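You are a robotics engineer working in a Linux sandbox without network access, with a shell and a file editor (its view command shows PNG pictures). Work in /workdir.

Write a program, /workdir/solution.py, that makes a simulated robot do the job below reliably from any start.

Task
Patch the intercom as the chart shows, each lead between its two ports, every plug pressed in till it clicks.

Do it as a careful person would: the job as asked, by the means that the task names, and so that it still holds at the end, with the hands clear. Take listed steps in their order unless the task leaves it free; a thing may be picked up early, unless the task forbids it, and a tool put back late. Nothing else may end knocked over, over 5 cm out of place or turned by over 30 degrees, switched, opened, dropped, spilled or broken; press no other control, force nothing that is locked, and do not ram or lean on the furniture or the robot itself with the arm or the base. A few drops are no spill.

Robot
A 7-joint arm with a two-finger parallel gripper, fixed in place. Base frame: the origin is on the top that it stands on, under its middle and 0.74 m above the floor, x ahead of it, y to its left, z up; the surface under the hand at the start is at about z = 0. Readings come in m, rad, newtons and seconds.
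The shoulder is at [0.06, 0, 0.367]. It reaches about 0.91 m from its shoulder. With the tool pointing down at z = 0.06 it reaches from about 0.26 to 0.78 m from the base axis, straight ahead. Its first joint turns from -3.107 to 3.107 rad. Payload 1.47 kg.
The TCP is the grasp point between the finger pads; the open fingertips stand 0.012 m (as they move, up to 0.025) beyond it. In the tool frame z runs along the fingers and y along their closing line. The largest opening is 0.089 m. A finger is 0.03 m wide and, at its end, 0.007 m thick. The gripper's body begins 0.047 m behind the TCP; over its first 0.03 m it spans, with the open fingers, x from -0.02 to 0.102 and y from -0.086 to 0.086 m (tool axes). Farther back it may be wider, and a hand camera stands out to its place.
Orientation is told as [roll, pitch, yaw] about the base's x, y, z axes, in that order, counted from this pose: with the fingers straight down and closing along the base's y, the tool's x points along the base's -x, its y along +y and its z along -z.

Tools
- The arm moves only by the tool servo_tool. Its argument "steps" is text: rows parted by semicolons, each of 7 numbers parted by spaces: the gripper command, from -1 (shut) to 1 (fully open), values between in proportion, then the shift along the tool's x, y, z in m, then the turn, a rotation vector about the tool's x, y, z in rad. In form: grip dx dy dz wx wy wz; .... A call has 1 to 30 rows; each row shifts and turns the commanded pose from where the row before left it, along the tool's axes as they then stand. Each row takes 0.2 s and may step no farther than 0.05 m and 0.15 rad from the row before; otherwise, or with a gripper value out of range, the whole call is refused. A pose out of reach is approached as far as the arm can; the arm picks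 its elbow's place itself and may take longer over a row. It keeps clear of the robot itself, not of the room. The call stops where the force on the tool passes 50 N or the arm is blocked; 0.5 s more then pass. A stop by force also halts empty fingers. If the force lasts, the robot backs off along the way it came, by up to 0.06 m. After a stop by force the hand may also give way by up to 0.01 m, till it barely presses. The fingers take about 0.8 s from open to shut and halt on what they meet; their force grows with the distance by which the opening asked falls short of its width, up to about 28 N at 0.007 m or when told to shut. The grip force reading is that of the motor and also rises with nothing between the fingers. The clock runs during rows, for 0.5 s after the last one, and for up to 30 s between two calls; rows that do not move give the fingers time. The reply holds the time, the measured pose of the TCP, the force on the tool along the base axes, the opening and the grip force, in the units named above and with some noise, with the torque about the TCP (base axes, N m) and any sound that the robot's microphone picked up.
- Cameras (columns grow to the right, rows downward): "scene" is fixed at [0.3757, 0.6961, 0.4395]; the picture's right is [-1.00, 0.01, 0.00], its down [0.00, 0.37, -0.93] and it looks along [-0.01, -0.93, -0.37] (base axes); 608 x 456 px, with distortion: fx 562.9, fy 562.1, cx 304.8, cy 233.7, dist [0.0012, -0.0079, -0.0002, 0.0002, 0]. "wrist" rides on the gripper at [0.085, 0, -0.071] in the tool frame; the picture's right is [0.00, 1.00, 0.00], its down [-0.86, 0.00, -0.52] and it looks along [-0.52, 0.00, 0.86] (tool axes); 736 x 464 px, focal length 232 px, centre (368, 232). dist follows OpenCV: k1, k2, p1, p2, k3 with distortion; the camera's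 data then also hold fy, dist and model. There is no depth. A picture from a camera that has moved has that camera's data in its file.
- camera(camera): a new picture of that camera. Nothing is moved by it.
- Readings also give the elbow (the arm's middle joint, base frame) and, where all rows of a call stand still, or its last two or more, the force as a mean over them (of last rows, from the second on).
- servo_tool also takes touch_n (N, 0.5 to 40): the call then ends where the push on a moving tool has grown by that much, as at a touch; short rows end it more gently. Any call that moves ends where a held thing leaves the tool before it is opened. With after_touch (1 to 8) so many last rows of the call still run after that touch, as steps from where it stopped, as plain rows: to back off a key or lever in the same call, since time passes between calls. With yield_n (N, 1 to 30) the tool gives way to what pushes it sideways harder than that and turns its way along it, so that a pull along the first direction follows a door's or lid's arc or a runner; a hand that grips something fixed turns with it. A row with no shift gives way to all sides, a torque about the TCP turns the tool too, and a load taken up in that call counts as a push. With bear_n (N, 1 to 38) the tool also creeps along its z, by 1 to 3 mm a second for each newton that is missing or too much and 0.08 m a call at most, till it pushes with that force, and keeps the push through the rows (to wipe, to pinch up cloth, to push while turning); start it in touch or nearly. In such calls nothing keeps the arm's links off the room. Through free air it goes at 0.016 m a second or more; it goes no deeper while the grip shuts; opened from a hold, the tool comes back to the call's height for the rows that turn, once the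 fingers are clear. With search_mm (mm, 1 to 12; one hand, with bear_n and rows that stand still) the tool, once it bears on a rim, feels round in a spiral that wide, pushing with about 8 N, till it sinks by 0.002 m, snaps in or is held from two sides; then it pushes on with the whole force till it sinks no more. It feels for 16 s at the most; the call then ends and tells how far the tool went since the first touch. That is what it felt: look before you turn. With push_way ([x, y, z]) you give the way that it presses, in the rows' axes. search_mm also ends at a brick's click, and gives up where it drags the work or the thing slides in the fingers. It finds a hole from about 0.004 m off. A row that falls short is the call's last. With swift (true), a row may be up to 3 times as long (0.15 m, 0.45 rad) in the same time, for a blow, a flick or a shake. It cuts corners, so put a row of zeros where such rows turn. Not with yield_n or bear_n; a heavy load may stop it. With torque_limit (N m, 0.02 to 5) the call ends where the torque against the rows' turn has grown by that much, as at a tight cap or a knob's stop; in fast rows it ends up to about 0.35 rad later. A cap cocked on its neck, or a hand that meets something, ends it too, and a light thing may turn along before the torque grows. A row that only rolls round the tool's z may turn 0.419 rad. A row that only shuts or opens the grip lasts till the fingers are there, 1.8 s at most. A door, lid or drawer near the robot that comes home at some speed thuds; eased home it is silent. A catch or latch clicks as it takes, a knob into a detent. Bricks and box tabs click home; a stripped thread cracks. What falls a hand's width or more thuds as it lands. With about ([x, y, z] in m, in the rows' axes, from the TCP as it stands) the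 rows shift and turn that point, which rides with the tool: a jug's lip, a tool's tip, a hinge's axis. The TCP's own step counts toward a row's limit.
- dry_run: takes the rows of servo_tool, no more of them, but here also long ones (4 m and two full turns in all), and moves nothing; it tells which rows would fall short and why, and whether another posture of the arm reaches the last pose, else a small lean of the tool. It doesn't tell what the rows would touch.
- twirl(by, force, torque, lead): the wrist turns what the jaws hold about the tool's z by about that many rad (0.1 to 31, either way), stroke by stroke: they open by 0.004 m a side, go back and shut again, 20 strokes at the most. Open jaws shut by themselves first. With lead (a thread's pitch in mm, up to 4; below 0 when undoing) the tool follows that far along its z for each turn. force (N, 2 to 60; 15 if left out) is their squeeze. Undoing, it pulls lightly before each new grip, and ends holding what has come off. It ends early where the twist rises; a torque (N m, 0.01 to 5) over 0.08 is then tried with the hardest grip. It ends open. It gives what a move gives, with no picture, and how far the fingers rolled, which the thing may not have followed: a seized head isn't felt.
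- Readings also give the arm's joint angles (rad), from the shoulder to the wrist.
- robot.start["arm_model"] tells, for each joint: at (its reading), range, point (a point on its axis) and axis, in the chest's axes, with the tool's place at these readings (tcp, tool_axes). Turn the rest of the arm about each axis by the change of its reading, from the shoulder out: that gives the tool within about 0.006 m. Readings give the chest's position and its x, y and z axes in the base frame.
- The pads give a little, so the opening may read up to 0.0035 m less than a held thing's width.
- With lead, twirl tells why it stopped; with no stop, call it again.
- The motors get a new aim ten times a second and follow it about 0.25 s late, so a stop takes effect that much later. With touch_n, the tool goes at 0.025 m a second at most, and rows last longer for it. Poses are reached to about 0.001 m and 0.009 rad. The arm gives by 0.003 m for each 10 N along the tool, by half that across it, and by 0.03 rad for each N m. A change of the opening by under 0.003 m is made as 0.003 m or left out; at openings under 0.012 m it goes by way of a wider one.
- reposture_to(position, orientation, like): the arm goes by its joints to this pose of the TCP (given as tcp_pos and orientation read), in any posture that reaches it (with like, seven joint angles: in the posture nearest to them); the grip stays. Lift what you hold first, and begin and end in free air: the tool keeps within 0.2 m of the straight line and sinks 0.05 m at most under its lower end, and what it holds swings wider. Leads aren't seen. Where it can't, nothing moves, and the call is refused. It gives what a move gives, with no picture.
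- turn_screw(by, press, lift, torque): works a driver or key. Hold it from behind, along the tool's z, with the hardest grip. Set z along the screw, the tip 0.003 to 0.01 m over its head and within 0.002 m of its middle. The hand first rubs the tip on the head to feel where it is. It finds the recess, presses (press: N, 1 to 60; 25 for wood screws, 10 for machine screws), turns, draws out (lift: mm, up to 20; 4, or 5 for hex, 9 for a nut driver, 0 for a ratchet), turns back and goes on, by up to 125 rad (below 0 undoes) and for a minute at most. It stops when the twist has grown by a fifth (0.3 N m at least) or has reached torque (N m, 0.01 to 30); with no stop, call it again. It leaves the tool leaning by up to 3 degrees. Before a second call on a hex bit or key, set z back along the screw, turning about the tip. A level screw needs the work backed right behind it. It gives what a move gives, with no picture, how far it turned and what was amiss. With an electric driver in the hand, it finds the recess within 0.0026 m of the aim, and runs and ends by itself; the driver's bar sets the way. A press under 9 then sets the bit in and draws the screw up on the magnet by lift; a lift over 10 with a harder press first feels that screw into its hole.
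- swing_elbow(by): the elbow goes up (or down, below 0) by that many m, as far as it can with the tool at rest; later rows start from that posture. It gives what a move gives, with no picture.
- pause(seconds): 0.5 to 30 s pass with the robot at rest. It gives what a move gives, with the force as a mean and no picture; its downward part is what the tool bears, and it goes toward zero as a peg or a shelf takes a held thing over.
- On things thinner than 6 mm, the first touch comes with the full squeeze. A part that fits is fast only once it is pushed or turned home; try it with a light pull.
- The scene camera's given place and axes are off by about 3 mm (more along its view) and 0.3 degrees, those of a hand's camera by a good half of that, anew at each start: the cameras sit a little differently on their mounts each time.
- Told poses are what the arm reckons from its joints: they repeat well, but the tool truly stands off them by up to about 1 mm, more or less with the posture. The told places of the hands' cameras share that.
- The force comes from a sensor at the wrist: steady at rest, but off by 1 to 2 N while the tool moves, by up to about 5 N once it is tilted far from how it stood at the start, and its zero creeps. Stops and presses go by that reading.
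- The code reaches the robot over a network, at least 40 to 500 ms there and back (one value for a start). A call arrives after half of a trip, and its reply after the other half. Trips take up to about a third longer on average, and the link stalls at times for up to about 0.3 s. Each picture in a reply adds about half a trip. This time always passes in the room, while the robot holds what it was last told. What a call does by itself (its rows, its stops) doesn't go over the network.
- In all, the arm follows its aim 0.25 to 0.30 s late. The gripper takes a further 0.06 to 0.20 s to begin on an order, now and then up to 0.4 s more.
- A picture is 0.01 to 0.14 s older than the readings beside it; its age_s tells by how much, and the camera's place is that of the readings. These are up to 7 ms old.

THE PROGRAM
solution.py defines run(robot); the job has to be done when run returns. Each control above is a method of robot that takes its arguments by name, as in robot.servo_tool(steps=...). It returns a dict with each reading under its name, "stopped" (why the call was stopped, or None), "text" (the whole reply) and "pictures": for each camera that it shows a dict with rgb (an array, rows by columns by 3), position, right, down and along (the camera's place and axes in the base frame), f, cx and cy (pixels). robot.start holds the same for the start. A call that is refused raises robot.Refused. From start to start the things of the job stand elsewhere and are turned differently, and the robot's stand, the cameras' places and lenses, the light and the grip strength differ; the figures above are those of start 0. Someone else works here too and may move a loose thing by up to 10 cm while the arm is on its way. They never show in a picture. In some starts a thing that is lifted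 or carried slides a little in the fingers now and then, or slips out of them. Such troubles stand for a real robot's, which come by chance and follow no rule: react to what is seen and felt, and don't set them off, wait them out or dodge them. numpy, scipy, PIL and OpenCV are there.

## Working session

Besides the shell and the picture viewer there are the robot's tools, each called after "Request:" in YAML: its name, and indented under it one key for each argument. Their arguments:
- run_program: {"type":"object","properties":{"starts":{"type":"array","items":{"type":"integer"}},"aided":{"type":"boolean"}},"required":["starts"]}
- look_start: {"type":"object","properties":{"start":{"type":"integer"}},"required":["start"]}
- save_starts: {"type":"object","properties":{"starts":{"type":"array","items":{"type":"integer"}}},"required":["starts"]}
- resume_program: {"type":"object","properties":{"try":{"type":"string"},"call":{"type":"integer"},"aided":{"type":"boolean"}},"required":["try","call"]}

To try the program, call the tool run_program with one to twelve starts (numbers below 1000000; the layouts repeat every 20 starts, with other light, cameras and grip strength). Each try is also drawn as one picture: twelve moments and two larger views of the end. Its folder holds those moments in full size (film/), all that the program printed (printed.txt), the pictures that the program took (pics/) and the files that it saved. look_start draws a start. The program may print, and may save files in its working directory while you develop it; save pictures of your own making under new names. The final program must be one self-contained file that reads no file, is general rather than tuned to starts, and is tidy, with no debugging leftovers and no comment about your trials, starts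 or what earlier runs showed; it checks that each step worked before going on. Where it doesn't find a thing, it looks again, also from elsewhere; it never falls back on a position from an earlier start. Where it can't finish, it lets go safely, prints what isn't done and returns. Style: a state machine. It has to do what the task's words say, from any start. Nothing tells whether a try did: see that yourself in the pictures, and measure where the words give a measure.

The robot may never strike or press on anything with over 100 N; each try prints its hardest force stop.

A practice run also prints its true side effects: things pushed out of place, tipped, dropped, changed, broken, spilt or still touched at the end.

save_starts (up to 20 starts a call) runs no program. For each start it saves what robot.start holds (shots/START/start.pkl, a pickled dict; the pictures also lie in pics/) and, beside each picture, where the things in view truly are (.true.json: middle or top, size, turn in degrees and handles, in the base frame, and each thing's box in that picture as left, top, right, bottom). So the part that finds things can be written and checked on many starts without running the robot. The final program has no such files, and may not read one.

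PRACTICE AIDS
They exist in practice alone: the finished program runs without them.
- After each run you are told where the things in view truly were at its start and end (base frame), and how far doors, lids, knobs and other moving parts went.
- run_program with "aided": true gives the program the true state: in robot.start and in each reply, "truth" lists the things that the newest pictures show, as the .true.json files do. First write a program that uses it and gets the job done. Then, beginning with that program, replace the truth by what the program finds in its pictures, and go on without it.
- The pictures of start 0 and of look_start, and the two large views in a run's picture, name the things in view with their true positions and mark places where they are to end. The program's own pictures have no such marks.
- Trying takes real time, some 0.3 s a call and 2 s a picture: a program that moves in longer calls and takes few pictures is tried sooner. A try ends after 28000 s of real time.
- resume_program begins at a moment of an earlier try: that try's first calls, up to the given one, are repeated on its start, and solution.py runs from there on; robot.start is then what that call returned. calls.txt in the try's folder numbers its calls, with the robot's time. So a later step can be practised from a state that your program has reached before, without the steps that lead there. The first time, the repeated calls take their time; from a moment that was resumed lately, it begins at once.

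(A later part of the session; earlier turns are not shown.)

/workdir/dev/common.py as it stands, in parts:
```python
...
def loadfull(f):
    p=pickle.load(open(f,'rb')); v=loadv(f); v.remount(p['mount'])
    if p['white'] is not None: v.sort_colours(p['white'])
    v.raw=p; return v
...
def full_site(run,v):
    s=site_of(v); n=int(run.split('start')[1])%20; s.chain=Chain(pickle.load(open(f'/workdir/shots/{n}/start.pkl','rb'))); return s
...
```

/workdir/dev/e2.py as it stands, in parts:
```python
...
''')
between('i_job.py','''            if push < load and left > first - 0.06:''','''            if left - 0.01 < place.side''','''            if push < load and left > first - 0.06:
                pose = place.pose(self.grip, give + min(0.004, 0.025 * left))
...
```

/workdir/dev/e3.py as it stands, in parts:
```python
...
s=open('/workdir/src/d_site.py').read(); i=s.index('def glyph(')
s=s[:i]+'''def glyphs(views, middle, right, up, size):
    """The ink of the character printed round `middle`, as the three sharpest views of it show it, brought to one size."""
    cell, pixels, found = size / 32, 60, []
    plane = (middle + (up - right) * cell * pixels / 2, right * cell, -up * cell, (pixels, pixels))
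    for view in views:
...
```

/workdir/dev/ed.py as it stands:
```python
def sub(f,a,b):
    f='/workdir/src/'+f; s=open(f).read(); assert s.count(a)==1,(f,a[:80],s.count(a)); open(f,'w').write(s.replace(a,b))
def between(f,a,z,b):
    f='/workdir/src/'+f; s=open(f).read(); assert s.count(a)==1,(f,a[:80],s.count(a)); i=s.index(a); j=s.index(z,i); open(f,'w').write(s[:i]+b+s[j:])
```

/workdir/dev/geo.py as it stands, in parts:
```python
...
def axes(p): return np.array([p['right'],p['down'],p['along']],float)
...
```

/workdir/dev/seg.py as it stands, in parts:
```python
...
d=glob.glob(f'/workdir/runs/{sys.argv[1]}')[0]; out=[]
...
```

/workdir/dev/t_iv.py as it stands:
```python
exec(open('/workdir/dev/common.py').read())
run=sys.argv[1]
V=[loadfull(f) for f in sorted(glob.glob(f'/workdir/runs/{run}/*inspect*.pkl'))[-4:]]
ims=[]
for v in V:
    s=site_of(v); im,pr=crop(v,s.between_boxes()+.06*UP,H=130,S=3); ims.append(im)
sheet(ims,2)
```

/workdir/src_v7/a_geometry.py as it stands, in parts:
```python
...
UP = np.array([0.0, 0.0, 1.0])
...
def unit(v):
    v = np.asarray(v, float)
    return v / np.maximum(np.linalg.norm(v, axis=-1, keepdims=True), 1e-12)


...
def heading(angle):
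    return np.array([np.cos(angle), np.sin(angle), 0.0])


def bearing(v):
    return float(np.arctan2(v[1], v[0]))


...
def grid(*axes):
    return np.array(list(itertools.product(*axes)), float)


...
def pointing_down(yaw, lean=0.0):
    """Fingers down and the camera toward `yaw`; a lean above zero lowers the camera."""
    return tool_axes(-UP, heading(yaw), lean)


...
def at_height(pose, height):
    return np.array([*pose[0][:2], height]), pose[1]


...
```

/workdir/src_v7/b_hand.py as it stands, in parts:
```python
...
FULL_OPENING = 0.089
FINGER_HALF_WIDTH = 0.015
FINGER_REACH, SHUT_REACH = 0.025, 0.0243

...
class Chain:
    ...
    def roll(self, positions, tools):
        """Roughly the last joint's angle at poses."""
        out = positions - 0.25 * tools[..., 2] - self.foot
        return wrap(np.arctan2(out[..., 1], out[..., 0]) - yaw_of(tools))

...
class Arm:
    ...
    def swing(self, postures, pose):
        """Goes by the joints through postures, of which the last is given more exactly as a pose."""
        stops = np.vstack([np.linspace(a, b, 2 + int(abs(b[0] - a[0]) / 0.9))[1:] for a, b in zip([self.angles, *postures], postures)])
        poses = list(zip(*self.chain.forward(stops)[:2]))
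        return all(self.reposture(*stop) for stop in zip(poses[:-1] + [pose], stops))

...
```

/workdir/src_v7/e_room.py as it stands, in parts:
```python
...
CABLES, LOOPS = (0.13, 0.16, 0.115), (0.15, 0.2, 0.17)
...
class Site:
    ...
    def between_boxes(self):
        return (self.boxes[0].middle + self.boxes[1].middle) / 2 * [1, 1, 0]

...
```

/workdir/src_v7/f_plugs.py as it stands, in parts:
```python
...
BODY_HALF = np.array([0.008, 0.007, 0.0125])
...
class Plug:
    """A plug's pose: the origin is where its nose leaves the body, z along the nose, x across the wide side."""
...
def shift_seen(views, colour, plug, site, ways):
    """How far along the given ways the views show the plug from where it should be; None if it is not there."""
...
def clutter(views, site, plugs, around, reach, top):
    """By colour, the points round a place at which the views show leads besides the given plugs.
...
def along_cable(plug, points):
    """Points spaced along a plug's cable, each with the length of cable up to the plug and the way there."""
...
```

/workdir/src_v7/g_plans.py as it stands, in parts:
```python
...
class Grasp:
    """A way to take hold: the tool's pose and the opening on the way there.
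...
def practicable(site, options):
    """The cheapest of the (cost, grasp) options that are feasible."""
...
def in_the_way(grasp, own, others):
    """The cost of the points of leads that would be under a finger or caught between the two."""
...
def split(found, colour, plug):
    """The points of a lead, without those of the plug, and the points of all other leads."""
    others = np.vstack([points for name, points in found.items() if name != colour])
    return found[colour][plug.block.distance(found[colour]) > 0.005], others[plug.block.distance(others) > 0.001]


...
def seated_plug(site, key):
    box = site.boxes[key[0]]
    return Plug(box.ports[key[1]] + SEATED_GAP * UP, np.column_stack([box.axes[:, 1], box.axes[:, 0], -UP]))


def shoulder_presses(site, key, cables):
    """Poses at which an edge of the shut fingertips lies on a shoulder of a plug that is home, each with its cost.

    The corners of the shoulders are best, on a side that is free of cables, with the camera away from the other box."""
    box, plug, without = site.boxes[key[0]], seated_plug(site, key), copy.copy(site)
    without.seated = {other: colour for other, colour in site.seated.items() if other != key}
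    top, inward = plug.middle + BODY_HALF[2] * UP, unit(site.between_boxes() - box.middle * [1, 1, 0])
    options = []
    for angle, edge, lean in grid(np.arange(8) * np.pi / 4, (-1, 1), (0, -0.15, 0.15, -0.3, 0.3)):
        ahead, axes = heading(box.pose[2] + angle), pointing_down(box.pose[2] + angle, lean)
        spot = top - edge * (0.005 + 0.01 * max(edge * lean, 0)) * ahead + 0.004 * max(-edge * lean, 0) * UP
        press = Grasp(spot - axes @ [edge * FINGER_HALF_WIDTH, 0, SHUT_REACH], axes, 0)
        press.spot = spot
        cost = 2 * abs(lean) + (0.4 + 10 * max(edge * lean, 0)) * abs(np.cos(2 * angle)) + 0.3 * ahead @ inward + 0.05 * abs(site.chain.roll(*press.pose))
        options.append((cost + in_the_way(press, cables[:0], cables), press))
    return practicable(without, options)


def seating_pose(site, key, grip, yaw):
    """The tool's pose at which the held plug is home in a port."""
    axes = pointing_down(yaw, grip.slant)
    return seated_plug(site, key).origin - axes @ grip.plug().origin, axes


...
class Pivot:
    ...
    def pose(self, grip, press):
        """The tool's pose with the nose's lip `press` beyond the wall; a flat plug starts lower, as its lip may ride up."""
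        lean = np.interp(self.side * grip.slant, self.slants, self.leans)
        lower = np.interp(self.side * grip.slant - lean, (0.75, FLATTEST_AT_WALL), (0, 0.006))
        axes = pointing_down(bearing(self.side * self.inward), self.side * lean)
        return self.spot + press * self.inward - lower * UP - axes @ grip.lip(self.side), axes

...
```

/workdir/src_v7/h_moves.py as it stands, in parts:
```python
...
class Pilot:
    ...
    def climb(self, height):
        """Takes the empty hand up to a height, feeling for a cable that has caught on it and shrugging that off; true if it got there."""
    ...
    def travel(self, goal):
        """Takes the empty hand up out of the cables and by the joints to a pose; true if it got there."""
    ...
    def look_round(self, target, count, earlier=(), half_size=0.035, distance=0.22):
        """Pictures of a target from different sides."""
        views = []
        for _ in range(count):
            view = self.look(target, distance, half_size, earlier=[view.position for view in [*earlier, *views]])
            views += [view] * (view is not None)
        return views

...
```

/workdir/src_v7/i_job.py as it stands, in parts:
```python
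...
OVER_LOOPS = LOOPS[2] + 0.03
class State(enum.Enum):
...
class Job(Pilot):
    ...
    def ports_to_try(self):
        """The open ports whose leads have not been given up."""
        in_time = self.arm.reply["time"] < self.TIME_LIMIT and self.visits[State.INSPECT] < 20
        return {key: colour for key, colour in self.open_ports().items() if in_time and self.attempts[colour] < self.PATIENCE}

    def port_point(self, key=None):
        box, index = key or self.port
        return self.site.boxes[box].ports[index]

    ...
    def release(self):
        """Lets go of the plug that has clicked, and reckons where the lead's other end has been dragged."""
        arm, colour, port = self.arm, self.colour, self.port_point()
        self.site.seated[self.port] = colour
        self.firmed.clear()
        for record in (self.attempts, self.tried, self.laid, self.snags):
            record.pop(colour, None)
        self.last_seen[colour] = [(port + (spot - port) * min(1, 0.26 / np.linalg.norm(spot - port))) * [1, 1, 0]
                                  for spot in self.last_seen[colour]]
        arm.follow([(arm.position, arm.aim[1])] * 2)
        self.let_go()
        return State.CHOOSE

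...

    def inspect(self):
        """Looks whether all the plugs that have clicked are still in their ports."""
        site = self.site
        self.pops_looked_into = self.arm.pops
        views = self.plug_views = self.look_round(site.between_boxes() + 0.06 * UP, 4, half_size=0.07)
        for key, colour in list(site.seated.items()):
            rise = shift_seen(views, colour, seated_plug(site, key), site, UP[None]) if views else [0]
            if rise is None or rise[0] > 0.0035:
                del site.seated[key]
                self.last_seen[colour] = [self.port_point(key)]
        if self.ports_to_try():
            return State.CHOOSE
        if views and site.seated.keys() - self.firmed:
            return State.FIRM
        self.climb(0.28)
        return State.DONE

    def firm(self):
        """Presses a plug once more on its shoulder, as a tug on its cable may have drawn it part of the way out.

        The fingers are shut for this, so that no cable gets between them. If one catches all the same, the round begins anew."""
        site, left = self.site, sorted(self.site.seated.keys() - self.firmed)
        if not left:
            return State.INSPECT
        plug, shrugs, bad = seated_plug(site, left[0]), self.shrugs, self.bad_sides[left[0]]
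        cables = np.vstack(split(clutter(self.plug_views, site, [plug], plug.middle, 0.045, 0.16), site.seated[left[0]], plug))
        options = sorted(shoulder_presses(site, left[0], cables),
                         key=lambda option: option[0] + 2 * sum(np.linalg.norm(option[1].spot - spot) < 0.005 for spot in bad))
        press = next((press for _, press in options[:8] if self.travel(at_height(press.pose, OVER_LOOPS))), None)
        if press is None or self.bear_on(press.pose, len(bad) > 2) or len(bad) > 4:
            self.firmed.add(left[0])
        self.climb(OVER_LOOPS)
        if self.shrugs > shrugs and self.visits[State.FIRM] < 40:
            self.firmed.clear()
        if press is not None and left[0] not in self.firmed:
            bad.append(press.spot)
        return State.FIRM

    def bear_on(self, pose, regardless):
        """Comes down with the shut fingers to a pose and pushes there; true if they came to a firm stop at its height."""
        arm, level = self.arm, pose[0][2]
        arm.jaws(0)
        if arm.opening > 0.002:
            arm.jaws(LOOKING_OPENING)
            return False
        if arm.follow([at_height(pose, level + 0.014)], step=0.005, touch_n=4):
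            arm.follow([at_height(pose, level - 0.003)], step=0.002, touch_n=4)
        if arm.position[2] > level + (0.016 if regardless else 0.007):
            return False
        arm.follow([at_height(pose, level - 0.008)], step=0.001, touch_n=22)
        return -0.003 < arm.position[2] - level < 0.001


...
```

```bash
cd /workdir && L(){ sed -n "$2,$3p" runs/038_start$1/log.txt | sed -E 's/stopped in row ([0-9]+): the force on the tool changed.{0,70}/STOP \1/; s/servo_ //; s/.touch_n.: //' | cut -c4-140; }; echo 106; L 106 1468 1480; echo 117; L 117 1610 1660; echo 104; L 104 826 842
```

```text
106
   #1118 t2476 n1  [0.375 0.314 0.2  ] F [ 0.5 -0.2  0.2] w 0.0299 J 0.1 -0.0 1.6  
   #1119 repost t2478 n1  [0.409 0.232 0.2  ] F [ 0.3 -0.4  0.3] w 0.0299 J -0.0 0.4 1.0  
   #1120 t2480 n1  [0.409 0.232 0.2  ] F [ 0.7 -0.5  0.3] w 0.0 J -0.0 0.4 1.0  
   #1121 t2484 n17 {4} [0.409 0.231 0.115] F [ 1.6 -0.7  1. ] w 0.0 J 0.0 0.5 0.9  
   #1122 t2486 n9 {4} [0.409 0.231 0.105] F [ 1.2 -0.9  2.7] w 0.0 J 0.0 0.5 0.8 STOP 8
   #1123 t2490 n12 {22} [0.412 0.231 0.101] F [ 1.1 -5.  14.9] w 0.0 J 0.0 0.5 0.8  
FIRM (1, 2) True dz -0.8 [ 1. -5. 15.] yaw -0.79 lean 0.30  
   #1124 t2491 n1  [0.411 0.231 0.101] F [ 2.8 -3.4  8.7] w 0.0 J 0.0 0.5 0.8  
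   #1125 t2492 n21 {3.0} [0.41  0.231 0.104] F [ 0.7 -1.2  4.1] w 0.0 J 0.0 0.5 0.8 stopped in row 3: the force on the tool passed its li
   #1126 t2493 n1  [0.411 0.232 0.103] F [ 1.3 -0.9  6.7] w 0.0 J 0.0 0.5 0.8  
   #1127 t2494 n2 {6} [0.413 0.232 0.104] F [ 1.6 -1.4  4.6] w 0.0 J 0.0 0.5 0.8 STOP 2
   #1128 t2499 n20 {3.0} [0.41  0.232 0.199] F [ 0.7 -0.2  0. ] w 0.0 J -0.0 0.4 1.0  
FIRM orange (1, 4) call 1128 t 2499 real 4058
117
   #1252 t2860 n25 {3.0} [0.336 0.1   0.357] F [-0.3  0.5 -0.4] w 0.0888 J 0.0 0.0 0.1  
FIND_PLUG yellow (1, 2) call 1252 t 2860 real 5147
   #1253 t2862 n1  [0.336 0.1   0.357] F [-0.3  0.5 -0.5] w 0.0296 J 0.0 0.0 0.1  
   #1254 repost t2864 n1  [0.305 0.248 0.253] F [0.1 0.3 0.4] w 0.0296 J 0.0 0.0 0.5  
   pic 117_find_plug_yellow
   #1256 repost t2866 n1  [0.325 0.023 0.204] F [-0.4  0.6  0.2] w 0.0296 J -0.0 -0.0 -0.2  
   pic 118_find_plug_yellow
   #1258 repost t2869 n1  [0.395 0.122 0.224] F [-0.1  0.5  0.1] w 0.0296 J 0.0 0.0 0.1  
   pic 119_find_plug_yellow
plug [0.34  0.101 0.069] nose [ 0.01 -0.02 -1.  ] x.up 0.01 
grasps 84 [(1.72, -0.02, [-6.0, 17.0], 0.03, True), (1.75, 0.01, [6.0, 17.0], 0.03, False)]
FIND_CABLE yellow (1, 2) call 1259 t 2869 real 5160
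   #1260 repost t2873 n1  [0.379 0.112 0.22 ] F [-0.1  0.4  0.8] w 0.0296 J 0.0 0.0 0.0  
   pic 120_find_cable_yellow
   #1262 repost t2876 n1  [0.231 0.201 0.215] F [-0.4  1.1 -0.2] w 0.0296 J 0.0 0.0 0.1  
   pic 121_find_cable_yellow
   #1264 repost t2878 n1  [0.295 0.086 0.216] F [-0.3  0.5  0.1] w 0.0296 J 0.0 0.0 0.1  
   #1265 repost t2880 n1  [ 0.294 -0.037  0.216] F [-0.1  0.3  0. ] w 0.0296 J -0.0 0.0 0.1  
   pic 122_find_cable_yellow
   #1267 repost t2884 n1  [0.264 0.159 0.205] F [-0.3  0.9  0.2] w 0.0296 J 0.0 0.1 2.4  
   pic 123_find_cable_yellow
cable 50 [(3.99, np.float64(0.075)), (4.0, np.float64(0.076))]
GRASP yellow (1, 2) call 1268 t 2884 real 5179
   #1269 repost t2892 n1  [0.34  0.104 0.198] F [-0.2  0.   0. ] w 0.0296 J -0.0 -0.0 -1.2  
   #1270 t2894 n3  [0.34  0.103 0.157] F [-0.7  0.5 -0.4] w 0.0296 J -0.0 -0.0 -1.2  
   pic 124_grasp_yellow
shift [-0.4 -0.5]
   #1272 t2899 n17 {5} [0.341 0.104 0.096] F [-1.3  0.1  3.1] w 0.03 J -0.0 -0.0 -1.2 STOP 17
   #1273 t2901 n1  [0.34  0.103 0.096] F [-2.3 -0.6  4. ] w 0.014 J -0.0 -0.0 -1.2  
   #1274 t2902 n1  [0.34  0.103 0.096] F [-0.1  0.7 -5.1] w 0.0136 J -0.0 -0.0 -1.2  
   #1275 t2904 n3 {16} [0.341 0.103 0.114] F [-0.3  0.4 -0.4] w 0.014 J -0.0 -0.0 -1.2  pop
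STAND_UP yellow (1, 2) call 1275 t 2904 real 5213
BRING yellow (1, 2) call 1275 t 2904 real 5213
   #1276 t2908 n5 {5} [0.339 0.104 0.172] F [-0.8  2.7 -1.9] w 0.014 J -0.0 -0.0 -1.2 STOP 3
   #1277 t2910 n1 {10} [0.341 0.102 0.145] F [ 0.  -0.2  0. ] w 0.014 J -0.0 -0.0 -1.2  
   #1278 t2912 n5 {5} [0.341 0.103 0.171] F [-0.6  1.7 -1.6] w 0.0136 J -0.0 -0.0 -1.2 STOP 2
   #1279 t2914 n1 {10} [0.341 0.103 0.174] F [-3.  -0.9  5.9] w 0.0136 J -0.0 -0.0 -1.2  
PUT_DOWN yellow (1, 2) call 1279 t 2914 real 5243
   #1280 t2915 n26 {5} [0.341 0.104 0.181] F [-0.9  3.2 -2.8] w 0.004 J -0.0 -0.0 -1.2 STOP 1
   #1281 t2920 n18 {3} [0.342 0.103 0.11 ] F [-0.6  0.6  1.2] w 0.004 J -0.0 -0.0 -1.2  
   #1282 t2922 n1  [0.342 0.103 0.11 ] F [-0.3  0.6  0.2] w 0.022 J -0.0 -0.0 -1.2  
   #1283 t2923 n1  [0.342 0.103 0.113] F [-0.3 -0.1  0. ] w 0.022 J -0.0 -0.0 -1.2  
   #1284 t2929 n25 {3.0} [0.341 0.103 0.235] F [-0.3  0.8  0.3] w 0.022 J -0.0 -0.0 -1.2  
   #1285 t2931 n1  [0.341 0.103 0.235] F [-0.3  0.6  0.2] w 0.0888 J -0.0 -0.0 -1.2  
   #1286 t2932 n1  [0.341 0.103 0.238] F [-0.2  0.2  0.2] w 0.0888 J -0.0 -0.0 -1.2  
   #1287 t2938 n24 {3.0} [0.341 0.103 0.358] F [-0.4  0.  -0.1] w 0.0888 J -0.0 -0.0 -1.2  
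CHOOSE yellow (1, 2) call 1287 t 2938 real 5283
INSPECT yellow (1, 2) call 1287 t 2938 real 5283
   #1288 t2939 n1  [0.341 0.103 0.358] F [-0.5 -0.2  0. ] w 0.0296 J -0.0 -0.0 -1.2  
   #1289 repost t2941 n1  [0.27  0.125 0.201] F [-0.2  0.8  0.6] w 0.0296 J 0.0 -0.3 -0.6  
   pic 125_inspect_yellow
104
   #651 t1382 n1  [ 0.249 -0.296  0.07 ] F [-0.6  0.   0. ] w 0.024 J -0.1 -0.1 -0.9  
   #652 t1389 n30 {3.0} [ 0.248 -0.297  0.217] F [-0.9  0.3 -0.2] w 0.024 J -0.1 -0.1 -0.9  
   #653 t1390 n3 {3.0} [ 0.248 -0.297  0.232] F [-0.6  0.4 -0.1] w 0.024 J -0.1 -0.1 -0.9  
   #654 t1392 n1  [ 0.248 -0.297  0.232] F [-0.4  0.5 -0.1] w 0.0889 J -0.1 -0.1 -0.9  
   #655 t1393 n1  [ 0.248 -0.297  0.235] F [-0.5  0.5  0. ] w 0.0889 J -0.1 -0.1 -0.9  
   #656 t1400 n30 {3.0} [ 0.249 -0.297  0.383] F [-0.8  0.5 -0.4] w 0.0889 J -0.1 -0.1 -0.9  
   #657 t1401 n4 {3.0} [ 0.249 -0.297  0.402] F [-0.7  0.4  0.1] w 0.0889 J -0.1 -0.1 -0.9  
CHOOSE blue (0, 4) call 657 t 1401 real 2722
FIND_PLUG blue (1, 1) call 657 t 1401 real 2722
   #658 t1403 n1  [ 0.249 -0.297  0.402] F [-0.7  0.4  0.1] w 0.0299 J -0.1 -0.1 -0.9  
   #659 repost t1405 n1  [ 0.323 -0.558  0.173] F [-0.9  0.4 -0.1] w 0.0299 J -0.0 -0.0 -1.1  
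   pic 065_find_plug_blue
   #661 repost t1408 n1  [ 0.302 -0.296  0.202] F [-0.9  0.9 -0.4] w 0.0299 J 0.0 -0.0 -0.9  
   pic 066_find_plug_blue
   #663 repost t1411 n1  [ 0.166 -0.46   0.225] F [-3.1  1.1 -0.7] w 0.0299 J -0.1 0.7 -2.0  pop
   #664 t1412 n4  [ 0.166 -0.461  0.145] F [-3.3  0.9 -0.2] w 0.0299 J -0.0 0.8 -2.2  
   pic 067_find_plug_blue
```

```bash
cd /workdir && ls runs/038_start117 | grep inspect | tr '\n' ' '; ls runs/038_start109 | grep inspect | tr '\n' ' '; python3 dev/t_iv.py 038_start109
```

```text
105_inspect_orange.pkl 106_inspect_orange.pkl 107_inspect_orange.pkl 108_inspect_orange.pkl 109_inspect_orange.pkl 110_inspect_orange.pkl 111_inspect_orange.pkl 112_inspect_orange.pkl 125_inspect_yellow.pkl 126_inspect_yellow.pkl 127_inspect_yellow.pkl 128_inspect_yellow.pkl 165_inspect_yellow.pkl 166_inspect_yellow.pkl 167_inspect_yellow.pkl 168_inspect_yellow.pkl 189_inspect_yellow.pkl 190_inspect_yellow.pkl 191_inspect_yellow.pkl 192_inspect_yellow.pkl 238_inspect_yellow.pkl 239_inspect_yellow.pkl 240_inspect_yellow.pkl 241_inspect_yellow.pkl 243_inspect_yellow.pkl 244_inspect_yellow.pkl 245_inspect_yellow.pkl 246_inspect_yellow.pkl 077_inspect_green.pkl 078_inspect_green.pkl 079_inspect_green.pkl 080_inspect_green.pkl 081_inspect_green.pkl 082_inspect_green.pkl 083_inspect_green.pkl 084_inspect_green.pkl 
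```

View /workdir/runs/038_start109/film.png

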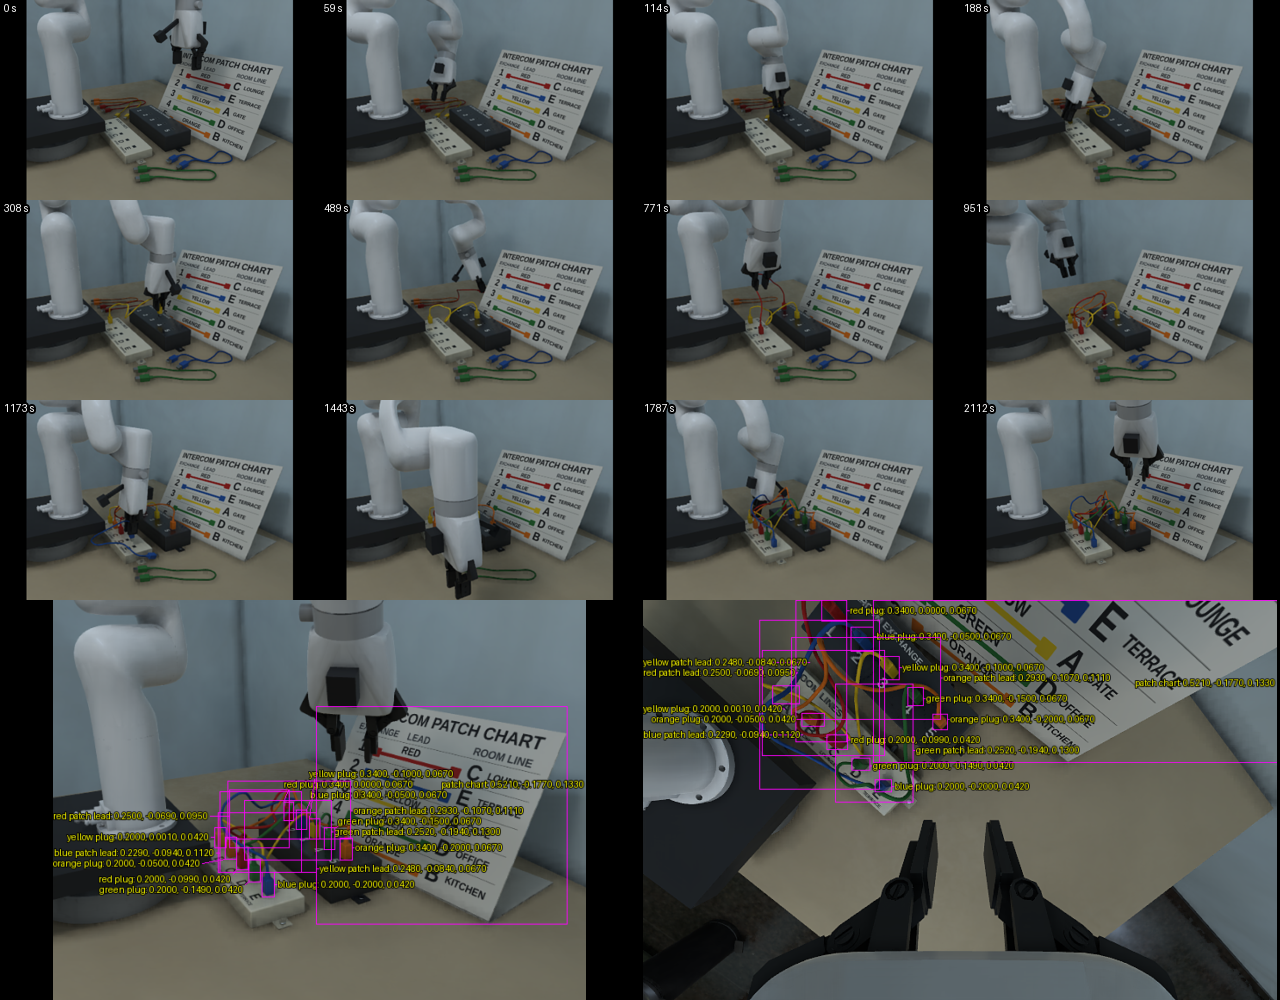

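```bash
cd /workdir && for s in 103 113 106 115 116 119 101 104 109 117 114 118; do echo -n "$s: "; awk '/^== /{on=($2=="INSPECT"); if(on) printf "| "} on&&/shift/{printf "%s ", $2 $3}' runs/038_start$s/log.txt | tr -d '[]'; echo; done; sed -n '/109_inspect/,/117_find_plug/p' runs/038_start117/log.txt | sed -E 's/stopped in row ([0-9]+): the force on the tool changed.{0,70}/STOP \1/; s/servo_ //; s/.touch_n.: //' | cut -c4-120 | grep -v -E "pic|repost|shift" | head -20
```

```text
103: | -0.4 -1. -2.7 -0.7 0.4 -2.7 -1.1 -0.3 -1.9 -1.3 | -1.6 -1.6 -2.2 -1.6 -0.4 -2.6 -1.5 -1.5 -1.4 -0.2 
113: | 0. -1.9 -1.1 -0.9 -1.6 -1.5 -0.5 -1.5 -1.1 -2.6 | -0.6 -0.9 -0.2 -0.3 -1.9 -2. -1.4 -0.2 -4.2 -0.8 
106: | -0. 3.3 -1.3 0.5 -0.5 -1.7 -2.3 0.1 -0.7 -2.6 | -1.1 -4.5 -1.9 -1.3 -0.9 -1.2 -1.3 0.2 -1.1 1. 
115: | 0.2 -1.2 -2.4 -0.5 0.7 -1.4 -1.3 -1. 0.4 -3.1 | -2.5 -2.1 -2.5 -1.3 -1. -1.5 -1.9 -1.4 -1.1 -3. 
116: | -1.5 -0.3 -0.1 -0.2 0. -0.6 -1.3 -0.5 0.2 -4.4 | -2.2 -1.4 0. 1.4 -1.2 1.3 -0.6 -0. 0. -3. 
119: | -0.4 -0.8 -1.4 -1.2 -0.7 0.7 -2.5 -3.2 -1.6 -1.1 | -2. -1. -1.7 -3.8 -2.9 -2.8 -0.5 -4.7 -3.1 -3.6 
101: | -0.3 -2.1 1.1 -0.9 -2. None | -0.1 -0.3 0.2 -0.3 -1.8 0.6 -0.4 -1.7 None -1. | -0.5 -1.7 -0.3 -0.9 -1.8 0.3 -0.4 -1.9 1.1 | -0.7 0.5 -0. -0.2 None None -1.1 -1.2 -0.4 | -0.2 -0.1 0.4 -0.5 -0.4 -2. 2.4 -0.6 0.4 1. | -0.6 -0.5 0.1 -1.9 -1.1 -2.2 -2.3 -1.2 0.2 -1.3 
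104: | 0.2 -1.7 -0.2 -0.9 0.1 None -0.9 -0.7 | -1. -1.9 -0.6 -1.1 1.5 -1.2 -0.4 -3.3 -0.8 -2.2 | -0.1 -1.8 -0.8 -0.2 -0.7 -0.9 -0.3 -2.2 -0.9 -2.1 
109: | -0.6 -1.3 -4.2 -0.3 -0.1 -3.8 -1.3 -0.7 -0.4 -1.7 | 0.9 -1.9 -2.1 -1. -0.6 -2.7 -1.1 -1.1 -1.7 -2.1 
117: | -0.8 -0. -0.6 -1.9 -0.8 -0.3 -2.3 0.5 -0.8 0.1 | 1.3 -2. -0.1 -1.6 -0.5 4.3 -2.4 0.5 -1. -0.7 | -0.7 -2.5 0.5 -1.2 -1.8 -1.8 -0.3 -1.2 -1.7 | 1.5 -3.4 0.2 -0.9 -1.3 0. -0.5 None -1.3 | -0.7 -3.6 -0.7 -1. 0. -0.8 0.3 -0.4 | 0.6 0.3 -0.8 -0.8 -0.4 0.6 -1.3 -0.5 -1.1 -0.6 | 0.7 -0.3 -0.2 -2.1 -1.5 -0.4 -0.1 -0.8 -0.5 -1.3 
114: | -0.9 -2.8 -3.2 -0. None | -0.8 -2.1 -1.1 0.2 -0.5 0.2 -0.2 -2.1 0.1 1.4 | -1. -2.2 -2.1 -0.1 -1.7 -2.4 -1.3 -0.1 -1. -2.1 
118: | -0.9 -2. -2.1 -0.7 -0.1 -2.6 -0.9 -0.9 -1. -1.4 | 0.3 -1.1 -2.8 -0.8 -0.8 -2. -1. -0.3 -1.5 0. 
   #1227 t2807 n3  [0.079 0.168 0.194] F [-0.3  0.5  0.6] w 0.03 J 0.1 -0.3 2.8  
CHOOSE orange (1, 4) call 1231 t 2812 real 5067
FIND_PLUG yellow (1, 2) call 1231 t 2812 real 5067
no plug near [0.341 0.099 0.062] truth []
plug [0.344 0.101 0.077] nose [ 0.72  0.19 -0.66] x.up 0.75 
grasps 43 [(1.85, 0.84, [6.0, 17.0], 0.03, False), (2.01, 0.84, [6.0, 19.0], 0.03, False)]
GRASP yellow (1, 2) call 1237 t 2823 real 5081
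   #1239 t2830 n3  [0.336 0.1   0.165] F [-0.2  0.3  0.3] w 0.03 J 0.0 0.0 0.1  
   #1241 t2835 n17 {5} [0.336 0.1   0.1  ] F [-0.6  0.5  3.2] w 0.03 J 0.0 0.0 0.1  
   #1242 t2836 n1  [0.335 0.099 0.101] F [-1.  -3.1  5.5] w 0.0176 J 0.0 -0.0 0.1  
   #1243 t2838 n1  [0.334 0.098 0.103] F [-3.3 -2.   7.1] w 0.0172 J 0.0 -0.0 0.1  
   #1244 t2839 n3 {5} [0.334 0.099 0.103] F [-2.1 -1.1  2.2] w 0.0176 J 0.0 -0.0 0.1 STOP 1
MOVE_LEAD yellow (1, 2) call 1244 t 2839 real 5111
   #1245 t2840 n14 {5} [0.334 0.099 0.103] F [-2.8 -2.2  4.5] w 0.0176 J 0.0 -0.0 0.1 STOP 1
   #1246 t2842 n1 {3} [0.334 0.099 0.103] F [-2.9  1.3 -0.3] w 0.0176 J 0.0 -0.0 0.1 STOP 1
   #1247 t2844 n1  [0.336 0.099 0.107] F [-0.1  0.3  0.3] w 0.026 J 0.0 -0.0 0.1  
   #1248 t2845 n1  [0.335 0.099 0.107] F [0.3 0.  0.4] w 0.026 J 0.0 0.0 0.1  
   #1249 t2851 n26 {3.0} [0.336 0.1   0.234] F [-0.4  0.6 -0.1] w 0.026 J 0.0 0.0 0.1  
   #1250 t2853 n1  [0.336 0.1   0.234] F [-0.3  0.6  0.1] w 0.0888 J 0.0 0.0 0.1  
   #1251 t2854 n1  [0.335 0.1   0.236] F [-0.2  0.9 -0.2] w 0.0888 J 0.0 0.0 0.1  
```

```bash
cd /workdir && cat > /tmp/e.py <<'EOF'
exec(open('/workdir/dev/ed.py').read())
between('g_plans.py','def shoulder_presses(','def seating_pose(','''def shoulder_presses(site, key, cables):
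    """Poses at which an edge of the shut fingertips lies on a shoulder of a plug that is home, each with its cost.

    Best is a corner that is free of cables, with the camera away from the other box and the hand not leaning over the plug."""
    box, plug, without = site.boxes[key[0]], seated_plug(site, key), copy.copy(site)
    without.seated = {other: colour for other, colour in site.seated.items() if other != key}
    top, inward = plug.middle + BODY_HALF[2] * UP, unit(site.between_boxes() - box.middle * [1, 1, 0])
    options = []
    for yaw, edge, lean in grid(box.pose[2] + np.arange(8) * np.pi / 4, range(4), (0, -0.15, 0.15, -0.3, 0.3, -0.42, 0.42)):
        (front, side), axes = np.round(heading(edge * np.pi / 2)[:2]), pointing_down(yaw, lean)
        toward, over, under = front * heading(yaw) + side * axes[:, 1], max(front * lean, 0), max(-front * lean, 0)
        spot = top - (0.005 + 0.01 * over) * toward + 0.004 * under * UP
        press = Grasp(spot - axes @ [(front or np.sign(lean)) * FINGER_HALF_WIDTH, side * FINGER_THICKNESS, SHUT_REACH], axes, 0)
        press.spot = spot
        cost = 1.5 * abs(lean) + 5 * over + (0.4 + 10 * over) * abs(np.cos(2 * (yaw - box.pose[2]))) + 0.3 * heading(yaw) @ inward
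        options.append((cost + 0.05 * abs(site.chain.roll(*press.pose)) + in_the_way(press, cables[:0], cables), press))
    return practicable(without, options)


''')
sub('b_hand.py','FINGER_HALF_WIDTH = 0.015\n','FINGER_HALF_WIDTH, FINGER_THICKNESS = 0.015, 0.007\n')
between('i_job.py','    def inspect(self):','    def bear_on(self','''    def inspect(self):
        """Looks whether all the plugs that have clicked are still in their ports."""
        arm, site = self.arm, self.site
        if arm.pops > self.pops_looked_into:
            self.firmed.clear()
        self.pops_looked_into = arm.pops
        views = self.plug_views = self.look_round(site.between_boxes() + 0.06 * UP, 4, half_size=0.07)
        self.climb(0.28)
        for key, colour in list(site.seated.items()):
            rise = shift_seen(views, colour, seated_plug(site, key), site, UP[None]) if views else [0]
            if rise is None or rise[0] > 0.006:
                del site.seated[key]
                self.last_seen[colour] = [self.port_point(key)]
        if self.ports_to_try() or arm.pops > self.pops_looked_into:
            return State.CHOOSE
        return State.FIRM if views and site.seated.keys() - self.firmed else State.DONE

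    def firm(self):
        """Presses a plug once more on its shoulder, as a tug on its cable may have drawn it part of the way out.

        The fingers are shut for this, so that no cable gets between them. If one catches all the same, the round begins anew."""
        site, left = self.site, sorted(self.site.seated.keys() - self.firmed)
        if not left or self.arm.pops > self.pops_looked_into:
            return State.INSPECT
        key, shrugs = left[0], self.shrugs
        plug, bad = seated_plug(site, key), self.bad_sides[key]
        cables = np.vstack(split(clutter(self.plug_views, site, [plug], plug.middle, 0.045, 0.16), site.seated[key], plug))
        options = sorted(shoulder_presses(site, key, cables),
                         key=lambda option: option[0] + 2 * sum(np.linalg.norm(option[1].spot - spot) < 0.005 for spot in bad))
        press = next((press for _, press in options if self.travel(at_height(press.pose, OVER_LOOPS))), None)
        if press is None or self.bear_on(press.pose, len(bad) > 2) or len(bad) > 4:
            self.firmed.add(key)
        self.climb(OVER_LOOPS)
        if self.shrugs > shrugs and self.visits[State.FIRM] < 40:
            self.firmed.clear()
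        if press is not None and key not in self.firmed:
            bad.append(press.spot)
        return State.FIRM

''')
sub('i_job.py','''        self.firmed.clear()
        for record in (self.attempts''','''        self.firmed.clear()
        self.bad_sides.clear()
        for record in (self.attempts''')
EOF
python3 /tmp/e.py
cat > dev/t_sp.py <<'EOF'
exec(open('/workdir/dev/common.py').read())
from multiprocessing import Pool
def job(d):
    F=sorted(glob.glob(d+'/*inspect*.pkl'))[-4:]; V=[loadfull(f) for f in F]; s=full_site(d.split('/')[-1],V[0]); out=[]
    ang=np.array(V[-1].raw['read']['joint angles'])
    for key in sorted(s.seated):
        plug=seated_plug(s,key); t=time.time()
        cab=np.vstack(split(clutter(V,s,[plug],plug.middle,.045,.16),s.seated[key],plug))
        O=shoulder_presses(s,key,cab); ok=[(c,p) for c,p in O if s.swing(ang,at_height(p.pose,OVER_LOOPS),LOOPS) or s.swing(ang,at_height(p.pose,OVER_LOOPS),CABLES)]
        sides={round(bearing(p.spot-plug.middle)/.785)%8 for c,p in ok}
        out.append(f"{len(ok)}/{len(O)}s{len(sides)}c{ok[0][0]:.1f}" if ok else 'NONE')
    return d[-8:]+' '+' '.join(out)
if __name__=='__main__':
    for r in Pool(4).map(job,sorted(glob.glob('/workdir/runs/038_*'))): print(r)
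    p=Plug(np.zeros(3),np.eye(3)); print(list(along_cable(p,np.zeros((0,3)))))
EOF
time python3 dev/t_sp.py
```

```text
start101 89/89s6c-0.2 77/77s7c-0.1 76/76s5c-0.1 67/67s8c0.2 49/49s6c0.1 83/83s8c-0.2 79/79s7c-0.2 86/86s8c0.1 90/90s8c0.0 89/89s7c-0.2
start103 45/45s8c0.1 62/62s8c0.2 54/54s6c0.1 67/67s8c0.1 76/76s8c-0.1 91/91s7c-0.2 85/85s8c-0.2 88/88s8c0.0 92/92s8c-0.1 87/87s8c-0.2
start104 26/26s5c0.1 48/48s8c0.5 62/62s8c0.7 77/77s8c-0.1 80/80s7c-0.1 93/93s8c-0.2 90/90s8c0.3 91/91s8c0.0 85/85s8c0.0 88/88s8c0.1
start106 90/90s6c-0.2 81/81s7c-0.1 77/77s7c-0.1 66/66s8c0.1 48/48s6c-0.1 88/88s6c-0.2 84/84s8c-0.2 87/87s8c1.3 92/92s8c0.0 90/90s5c-0.2
start109 10/10s6c0.5 11/11s8c1.3 23/25s8c1.1 25/25s4c0.4 62/62s6c-0.1 77/77s8c-0.2 81/81s7c-0.2 78/78s7c-0.2 78/78s8c0.3 84/84s8c-0.2
start113 25/25s8c0.5 77/77s7c-0.2 83/83s8c0.1 88/88s8c-0.2 94/94s7c-0.2 80/80s6c-0.2 84/84s8c-0.0 85/85s7c-0.2 87/87s8c0.1 93/93s8c-0.2
start114 27/29s5c0.1 30/30s5c0.1 51/51s7c0.1 63/63s8c0.1 78/78s6c-0.1 83/83s6c-0.2 87/87s8c0.3 89/89s8c0.2 87/87s8c0.4 88/88s8c0.0
start115 74/74s8c0.2 63/63s8c-0.1 53/53s7c0.1 27/27s7c0.4 47/51s8c0.3 80/80s8c-0.2 90/90s8c1.3 87/87s7c0.1 90/90s8c0.0 86/86s7c-0.2
start116 77/77s7c-0.1 64/64s5c-0.1 49/49s8c0.1 27/27s6c0.1 47/49s8c0.1 83/83s7c-0.2 86/86s8c-0.2 87/87s8c-0.2 91/91s8c-0.2 86/86s7c-0.2
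start117 47/47s6c0.1 50/50s8c0.4 24/26s8c0.5 11/11s8c0.7 10/10s6c1.7 82/82s6c-0.2 78/78s8c-0.2 85/85s8c0.0 84/84s8c0.0 77/77s6c-0.2
start118 46/46s8c0.1 26/26s5c0.2 51/51s7c0.7 61/61s8c0.2 78/78s7c-0.1 92/92s7c-0.2 91/91s7c-0.2 90/90s8c0.0 94/94s8c0.6 86/86s8c-0.2
start119 73/73s7c-0.1 75/75s7c-0.1 80/80s8c-0.1 89/89s8c-0.1 91/91s8c-0.2 90/90s7c-0.2 85/85s8c-0.2 84/84s7c-0.2 81/81s8c-0.2 86/86s8c-0.2
[]
real	1m58.308s
user	3m44.751s
sys	0m0.707s
```

```bash
cd /workdir && sed -i 's/for _, press in options if self.travel(at_height/for _, press in options[:16] if self.travel(at_height/' src/i_job.py && sed -n 40,220p src/d_site.py; sed -n '/^class Pivot/,$p' src/g_plans.py
```

```text
    level = cv2.blur((flat * share).sum(0), (11, 11))

    yaws, scores = np.radians(np.arange(-120, 121, 2)), []
    for yaw in yaws:
        def moved(image, deep, offsets):
            shifts = [-(deep * heading(yaw) + along * heading(yaw + np.pi / 2))[:2] / cell for along in offsets]
            return np.array([cv2.warpAffine(image, np.column_stack([np.eye(2), shift]), size) for shift in shifts])

        row = moved(dip, 0, PORT_OFFSETS)
        labels = moved(dip, -0.02, PORT_OFFSETS).mean(0)
        blank = moved(dip, 0, PORT_OFFSETS[1:] + 0.025).mean(0) + moved(dip, 0.02, PORT_OFFSETS[1:]).mean(0)
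        darker = level - moved(level, ROW_SPACING, PORT_OFFSETS[1:4]).mean(0)
        scores.append(row.mean(0) + row.min(0) + np.minimum(labels, 0.2) - blank + 0.2 * np.clip(darker, -1, 0.7))
    scores, peaks = np.array(scores), []
    for _ in range(8):
        peaks.append(np.unravel_index(np.argmax(scores), scores.shape))
        scores[tuple(slice(max(i - 4, 0), i + 5) for i in peaks[-1])] = -np.inf

    around = np.array([[0, 0], [.002, .003], [-.002, -.003], [.002, -.003], [-.002, .003],
                       [.009, 0], [-.008, 0], [0, .011], [0, -.011], [.008, .008], [.008, -.008]])
    spots = np.array([[dx, y + dy, 0.03] for y in PORT_OFFSETS for dx, dy in around])

    def holes(poses):
        points, total, count = placed(poses, spots), 0, 0
        for view, level in zip(views, levels):
            value = view.sample(level, points).reshape(len(poses), 5, -1)
            seen = view.sample(view.clear, points).reshape(len(poses), 5, -1).min(-1) > 0.99
            contrast = (value[..., 5:].mean(-1) + value[..., 5:].min(-1)) / 2 - value[..., :5].mean(-1)
            total, count = total + seen * np.clip(contrast, 0, 1.2), count + seen
        contrast = total / np.maximum(count, 1)
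        return (contrast.mean(-1) + contrast.min(-1)) / 2

    fits = [best_of(holes, [corner[0] + col * cell, corner[1] + row * cell, yaws[k]], [.002, .002, .015], 5)
            for k, row, col in peaks]
    pose, contrast = max(fits, key=lambda fit: fit[1])
    if contrast < 0.3:
        return None
    return [Box(pose, "room"), Box(pose + ROW_SPACING * heading(pose[2]), "exchange")]


def sight_holes(view, box):
    """Pixels at which the view shows the box's holes, by port."""
    cell, reach, search = 0.0004, (0.016, 0.12), 15
    x, y = np.meshgrid(np.arange(-25, 26) * cell, np.arange(-20, 21) * cell)
    hole = ramp(0.0063 - np.abs(x), cell) * ramp(0.0044 - np.abs(y), cell)
    rim = ramp(0.0071 - np.abs(x), cell) * ramp(0.0052 - np.abs(y), cell) - hole
    drawn = 1 - hole - 0.45 * rim if box.name == "room" else rim - 0.1 * hole
    drawn = cv2.GaussianBlur(drawn.astype(np.float32), (0, 0), 2.0)
    lid, clear = (box.lid(view, image, cell, reach) for image in (view.grey, view.clear))
    likeness = cv2.copyMakeBorder(cv2.matchTemplate(lid, drawn, cv2.TM_CCOEFF_NORMED), 20, 20, 25, 25, cv2.BORDER_CONSTANT)
    found = {}
    for port, offset in enumerate(PORT_OFFSETS):
        top, left = round(reach[0] / cell) - search, round((reach[1] - offset) / cell) - search
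        window = likeness[top:top + 2 * search + 1, left:left + 2 * search + 1]
        row, col = np.unravel_index(np.argmax(window), window.shape)
        inside = 0 < row < 2 * search and 0 < col < 2 * search
        if inside and window[row, col] > 0.6 and clear[top + row, left + col] > 0.99:
            down, right = (np.array([row, col]) - search) + [
                (b - a) / (2 * (2 * m - a - b) + 1e-9) for a, m, b in (window[row - 1:row + 2, col], window[row, col - 1:col + 2])]
            found[port] = view.project(box.point([-down * cell, offset - right * cell, box.height / 2]))[0]
    return found


def survey_boxes(views, boxes):
    """Fits both boxes and the camera's seat on its mount to the holes; None if they do not tally."""
    names, mount = [box.name for box in boxes], np.zeros(6)
    for _ in range(2):
        sights = [(view, b, port, pixel) for view in views for b, box in enumerate(boxes)
                  for port, pixel in sight_holes(view, box).items()]
        if len({(b, port) for _, b, port, _ in sights}) < 10:
            return None
        start = np.concatenate([mount] + [box.pose for box in boxes])

        def misses(values):
            fitted = [Box(pose, name) for pose, name in zip(values[6:].reshape(2, 3), names)]
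            for view in views:
                view.remount(values[:6])
            pixels = [(view.project(fitted[b].ports[port])[0] - pixel) / 0.3 for view, b, port, pixel in sights]
            return np.concatenate(pixels + [values[:3] / 0.002, values[3:6] / 0.004])

        fit = least_squares(misses, start, loss="soft_l1", x_scale=0.001)
        mount, boxes = fit.x[:6], [Box(pose, name) for pose, name in zip(fit.x[6:].reshape(2, 3), names)]
        if np.median(np.abs(misses(fit.x))) > 2.5:
            return None
    return boxes, mount


# --------------------------------------------------------------------------------------- the chart

CHART_LEAN = np.radians(30)
CHART_ROWS = 0.201 - 0.0445 * np.arange(5)
CHART_PLUGS = (0.124, -0.058)
CHART_LABELS = {"exchange": 0.164, "room": -0.094}


def on_chart(left, up):
    """A point of the chart's face, in a frame at the middle of its lower edge."""
    return [up * np.sin(CHART_LEAN), left, up * np.cos(CHART_LEAN)]


CHART_MARKS = np.array([on_chart(left, up) for up in CHART_ROWS for left in CHART_PLUGS])


def chart_match(views, poses):
    """How well the plugs drawn on a chart at each pose fall on colour, and their borders beside it."""
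    inner = [on_chart(left, up) for left in (-.006, .006) for up in (-.004, .004)]
    outer = [on_chart(left, up) for left, up in ((0, .013), (0, -.013), (.014, .007), (-.014, -.007))]
    points = placed(poses, (CHART_MARKS[:, None] + (inner + outer)).reshape(-1, 3))
    face = placed(poses * [0, 0, 1], [[-np.cos(CHART_LEAN), 0, np.sin(CHART_LEAN)]])
    total, count = 0, 0
    for view in views:
        colour = view.sample(view.coloured, points).reshape(len(poses), -1, 2, 4).mean(-1)
        facing = np.clip((unit(view.position - points[:, ::8]) * face).sum(-1) / 0.6, 0, 1) ** 2
        seen = facing * view.sample(view.clear, points[:, ::8])
        total, count = total + (seen * (colour[..., 0] - colour[..., 1])).sum(1), count + seen.sum(1)
    return total / np.maximum(count, 7)


def find_chart(views, exchange):
    """Pose (x, y, yaw) of the chart behind the exchange, or None."""
    tries = grid(np.arange(0.03, 0.26, 0.008), np.arange(-0.3, 0.3, 0.016), np.radians(np.arange(-32, 33, 4)))
    poses = np.column_stack([exchange.point(tries * [1, 1, 0])[:, :2], exchange.pose[2] + tries[:, 2]])
    middles = placed(poses, CHART_MARKS)
    rough = sum(view.sample(cv2.blur(view.coloured, (7, 7)), middles).sum(1) for view in views)
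    pose, match = best_of(lambda rows: chart_match(views, rows), poses[np.argsort(-rough)[:200]], [.005, .005, .03])
    return pose if match > 0.45 else None


def glyphs(views, middle, right, up, size):
    """The ink of the character printed round `middle`, as the three sharpest views of it show it, brought to one size."""
    cell, pixels, found = size / 32, 60, []
    plane = (middle + (up - right) * cell * pixels / 2, right * cell, -up * cell, (pixels, pixels))
    for view in views:
        here, *beside = view.project(middle + size * np.array([0 * up, up, right]))[0]
        sharpness = np.linalg.svd(np.array(beside) - here)[1][-1]
        covered = (view.flatten(view.clear, *plane) < 0.5) | (view.flatten(view.coloured, *plane) > 0.7)
        if sharpness > 9 and covered[12:-12, 14:-14].mean() < 0.01:
            patch = view.flatten(view.grey, *plane)
            patch[covered] = np.median(patch[~covered])
            inks = [cv2.morphologyEx(patch, kind, np.ones((15, 15))) for kind in (cv2.MORPH_BLACKHAT, cv2.MORPH_TOPHAT)]
            ink = inks[int(patch[~covered].mean() > np.median(patch))]
            found.append((sharpness, cv2.GaussianBlur(ink, (0, 0), np.sqrt(max(5 - (26 / sharpness) ** 2, 0.3)))))
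    return [ink for _, ink in sorted(found, key=lambda entry: -entry[0])[:3]]


def likeness(written, label):
    """How alike two characters are, each given by some pictures of it; zero if one has none."""
    return max((cv2.matchTemplate(cv2.resize(a, (size, size)), b[10:-10, 12:-12], cv2.TM_CCOEFF_NORMED).max()
                for a in written for b in label for size in (56, 58, 60, 62, 64)), default=0)


def read_chart(views, pose, boxes):
    """For each colour the port in either box whose label the chart gives; None if in doubt.

    Of a box's five labels four must plainly match, and any two must match clearly worse when swapped."""
    marks = placed(pose[None], CHART_MARKS)
    strength = np.array([sum(view.sample(view.colour[name], marks) for view in views).reshape(5, -1).sum(1)
                         for name in COLOURS])
    _, row_of = linear_sum_assignment(-strength)
    if (strength.argmax(0)[row_of] != np.arange(5)).any():
        return None
    axes, wiring = turn(pose[2] * UP), {name: [] for name in COLOURS}
    for box in boxes:
        labels = [glyphs(views, port - 0.022 * box.axes[:, 0], -box.axes[:, 1], box.axes[:, 0], 0.017) for port in box.ports]
        places = placed(pose[None], [on_chart(CHART_LABELS[box.name], up + 0.007) for up in CHART_ROWS])[0]
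        written = [glyphs(views, place, -axes[:, 1], axes @ on_chart(0, 1), 0.026) for place in places]
        table = np.array([[likeness(character, label) for label in labels] for character in written])
        ports = linear_sum_assignment(-table)[1]
        best, crossed = np.diag(table[:, ports]), table[:, ports] + table[:, ports].T
        if np.sort(best)[1] < 0.9 or (best[:, None] + best - crossed)[np.triu_indices(5, 1)].min() < 0.12:
            return None
        for name, row in zip(COLOURS, row_of):
            wiring[name].append(int(ports[row]))
    return wiring

class Pivot:
    """A place on a box's wall against which the hand turns the plug in its fingers, from one slant to another.

    The hand leans over the box while the plug would otherwise meet the wall too squarely; `last` is the plug's angle
    to the wall in the end."""

    def __init__(self, spot, inward, first, goal, last):
        self.spot, self.inward, self.side = spot, inward, np.sign(first - goal)
        first, goal = self.side * first, self.side * goal
        self.slants = goal, max(first - 0.4, goal + 0.1)
        self.leans = goal - last, max(goal - last, first - FLATTEST_AT_WALL)

    def pose(self, grip, press):
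        """The tool's pose with the nose's lip `press` beyond the wall; a flat plug starts lower, as its lip may ride up."""
        lean = np.interp(self.side * grip.slant, self.slants, self.leans)
        lower = np.interp(self.side * grip.slant - lean, (0.75, FLATTEST_AT_WALL), (0, 0.006))
        axes = pointing_down(bearing(self.side * self.inward), self.side * lean)
        return self.spot + press * self.inward - lower * UP - axes @ grip.lip(self.side), axes

    def beyond(self, grip, position, axes):
        """How far the lip is beyond the wall with the tool at a pose."""
        return (position + axes @ grip.lip(self.side) - self.spot) @ self.inward

    def slant_felt(self, grip, position, axes):
        """The plug's slant, if its lip touches the wall with the tool at this pose."""
        slants = np.arcsin(-axes[2, 0]) + self.side * np.linspace(-0.4, 1.4, 91)
        return float(np.interp(0, [self.beyond(grip.at(slant), position, axes) for slant in slants], slants))


def pivots(site, views, grip, goal, start, key, anchor, failed):
    """Places at which the plug can be turned to the goal slant, the handiest first."""
    roll, port, options = site.chain.roll, site.boxes[key[0]].ports[key[1]], []
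    final = roll(*stacked(seating_pose(site, key, grip.at(goal), yaw) for _, yaw in seatings(site, key, grip, [goal])))
    side = np.sign(grip.slant - goal)
    for box in site.boxes:
        for axis, way, last in itertools.product((0, 1), (-1, 1), {0.04, max(side * goal, 0.04)}):
            outward, reach = way * box.axes[:, axis], box.half[1 - axis] - 0.013
            inner = axis == 0 and outward @ (site.between_boxes() - box.middle) > 0
            for along in np.linspace(-reach, reach, 2 * int(reach / 0.015) + 1):
                spot = box.middle + box.half[axis] * outward + along * box.axes[:, 1 - axis] + (box.half[2] - WALL_BITE) * UP
                place = Pivot(spot, -outward, grip.slant, goal, last)
                there = roll(*place.pose(grip.at(goal), 0))
                turning = abs(there - roll(*start)) + np.abs(final - there).min()
                if anchor is None or np.linalg.norm(spot - anchor) < CABLE_LENGTH - 0.06:
                    options.append((0.2 * inner + np.linalg.norm(spot - port) + np.linalg.norm(spot - start[0]) + 0.05 * turning
                                    + 0.3 * sum(np.linalg.norm(spot - other) < 0.035 for other in failed) + 0.1 * last, place))
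    edges = np.array([place.spot + (WALL_BITE + 0.001) * UP for _, place in options])
    order = np.argsort([cost for cost, _ in options] + 0.2 * busy(views, site, edges, 0.02))
    for chunk in np.array_split(order, 1 + len(order) // 15):
        places = [options[index][1] for index in chunk]
        good = np.ones(len(places), bool)
        for done, press, up in ((0, -0.01, 0), (0, -0.01, 0.05), (0, -0.01, 0.11), (0.25, 0.003, 0.002), (0.6, 0.003, 0.002),
                                (1, 0.004, 0), (1, -0.008, 0.05)):
            now = grip.at(grip.slant + done * (goal - grip.slant))
            positions, tools = stacked(place.pose(now, press) for place in places)
            good &= site.clearance(positions + up * UP, tools, cloud_with(now.plug()) if press < 0 else hand_cloud(0.016)) >= 0
            good &= site.reachable(positions + up * UP, tools, 0.06)[0]
        yield from itertools.compress(places, good)
```

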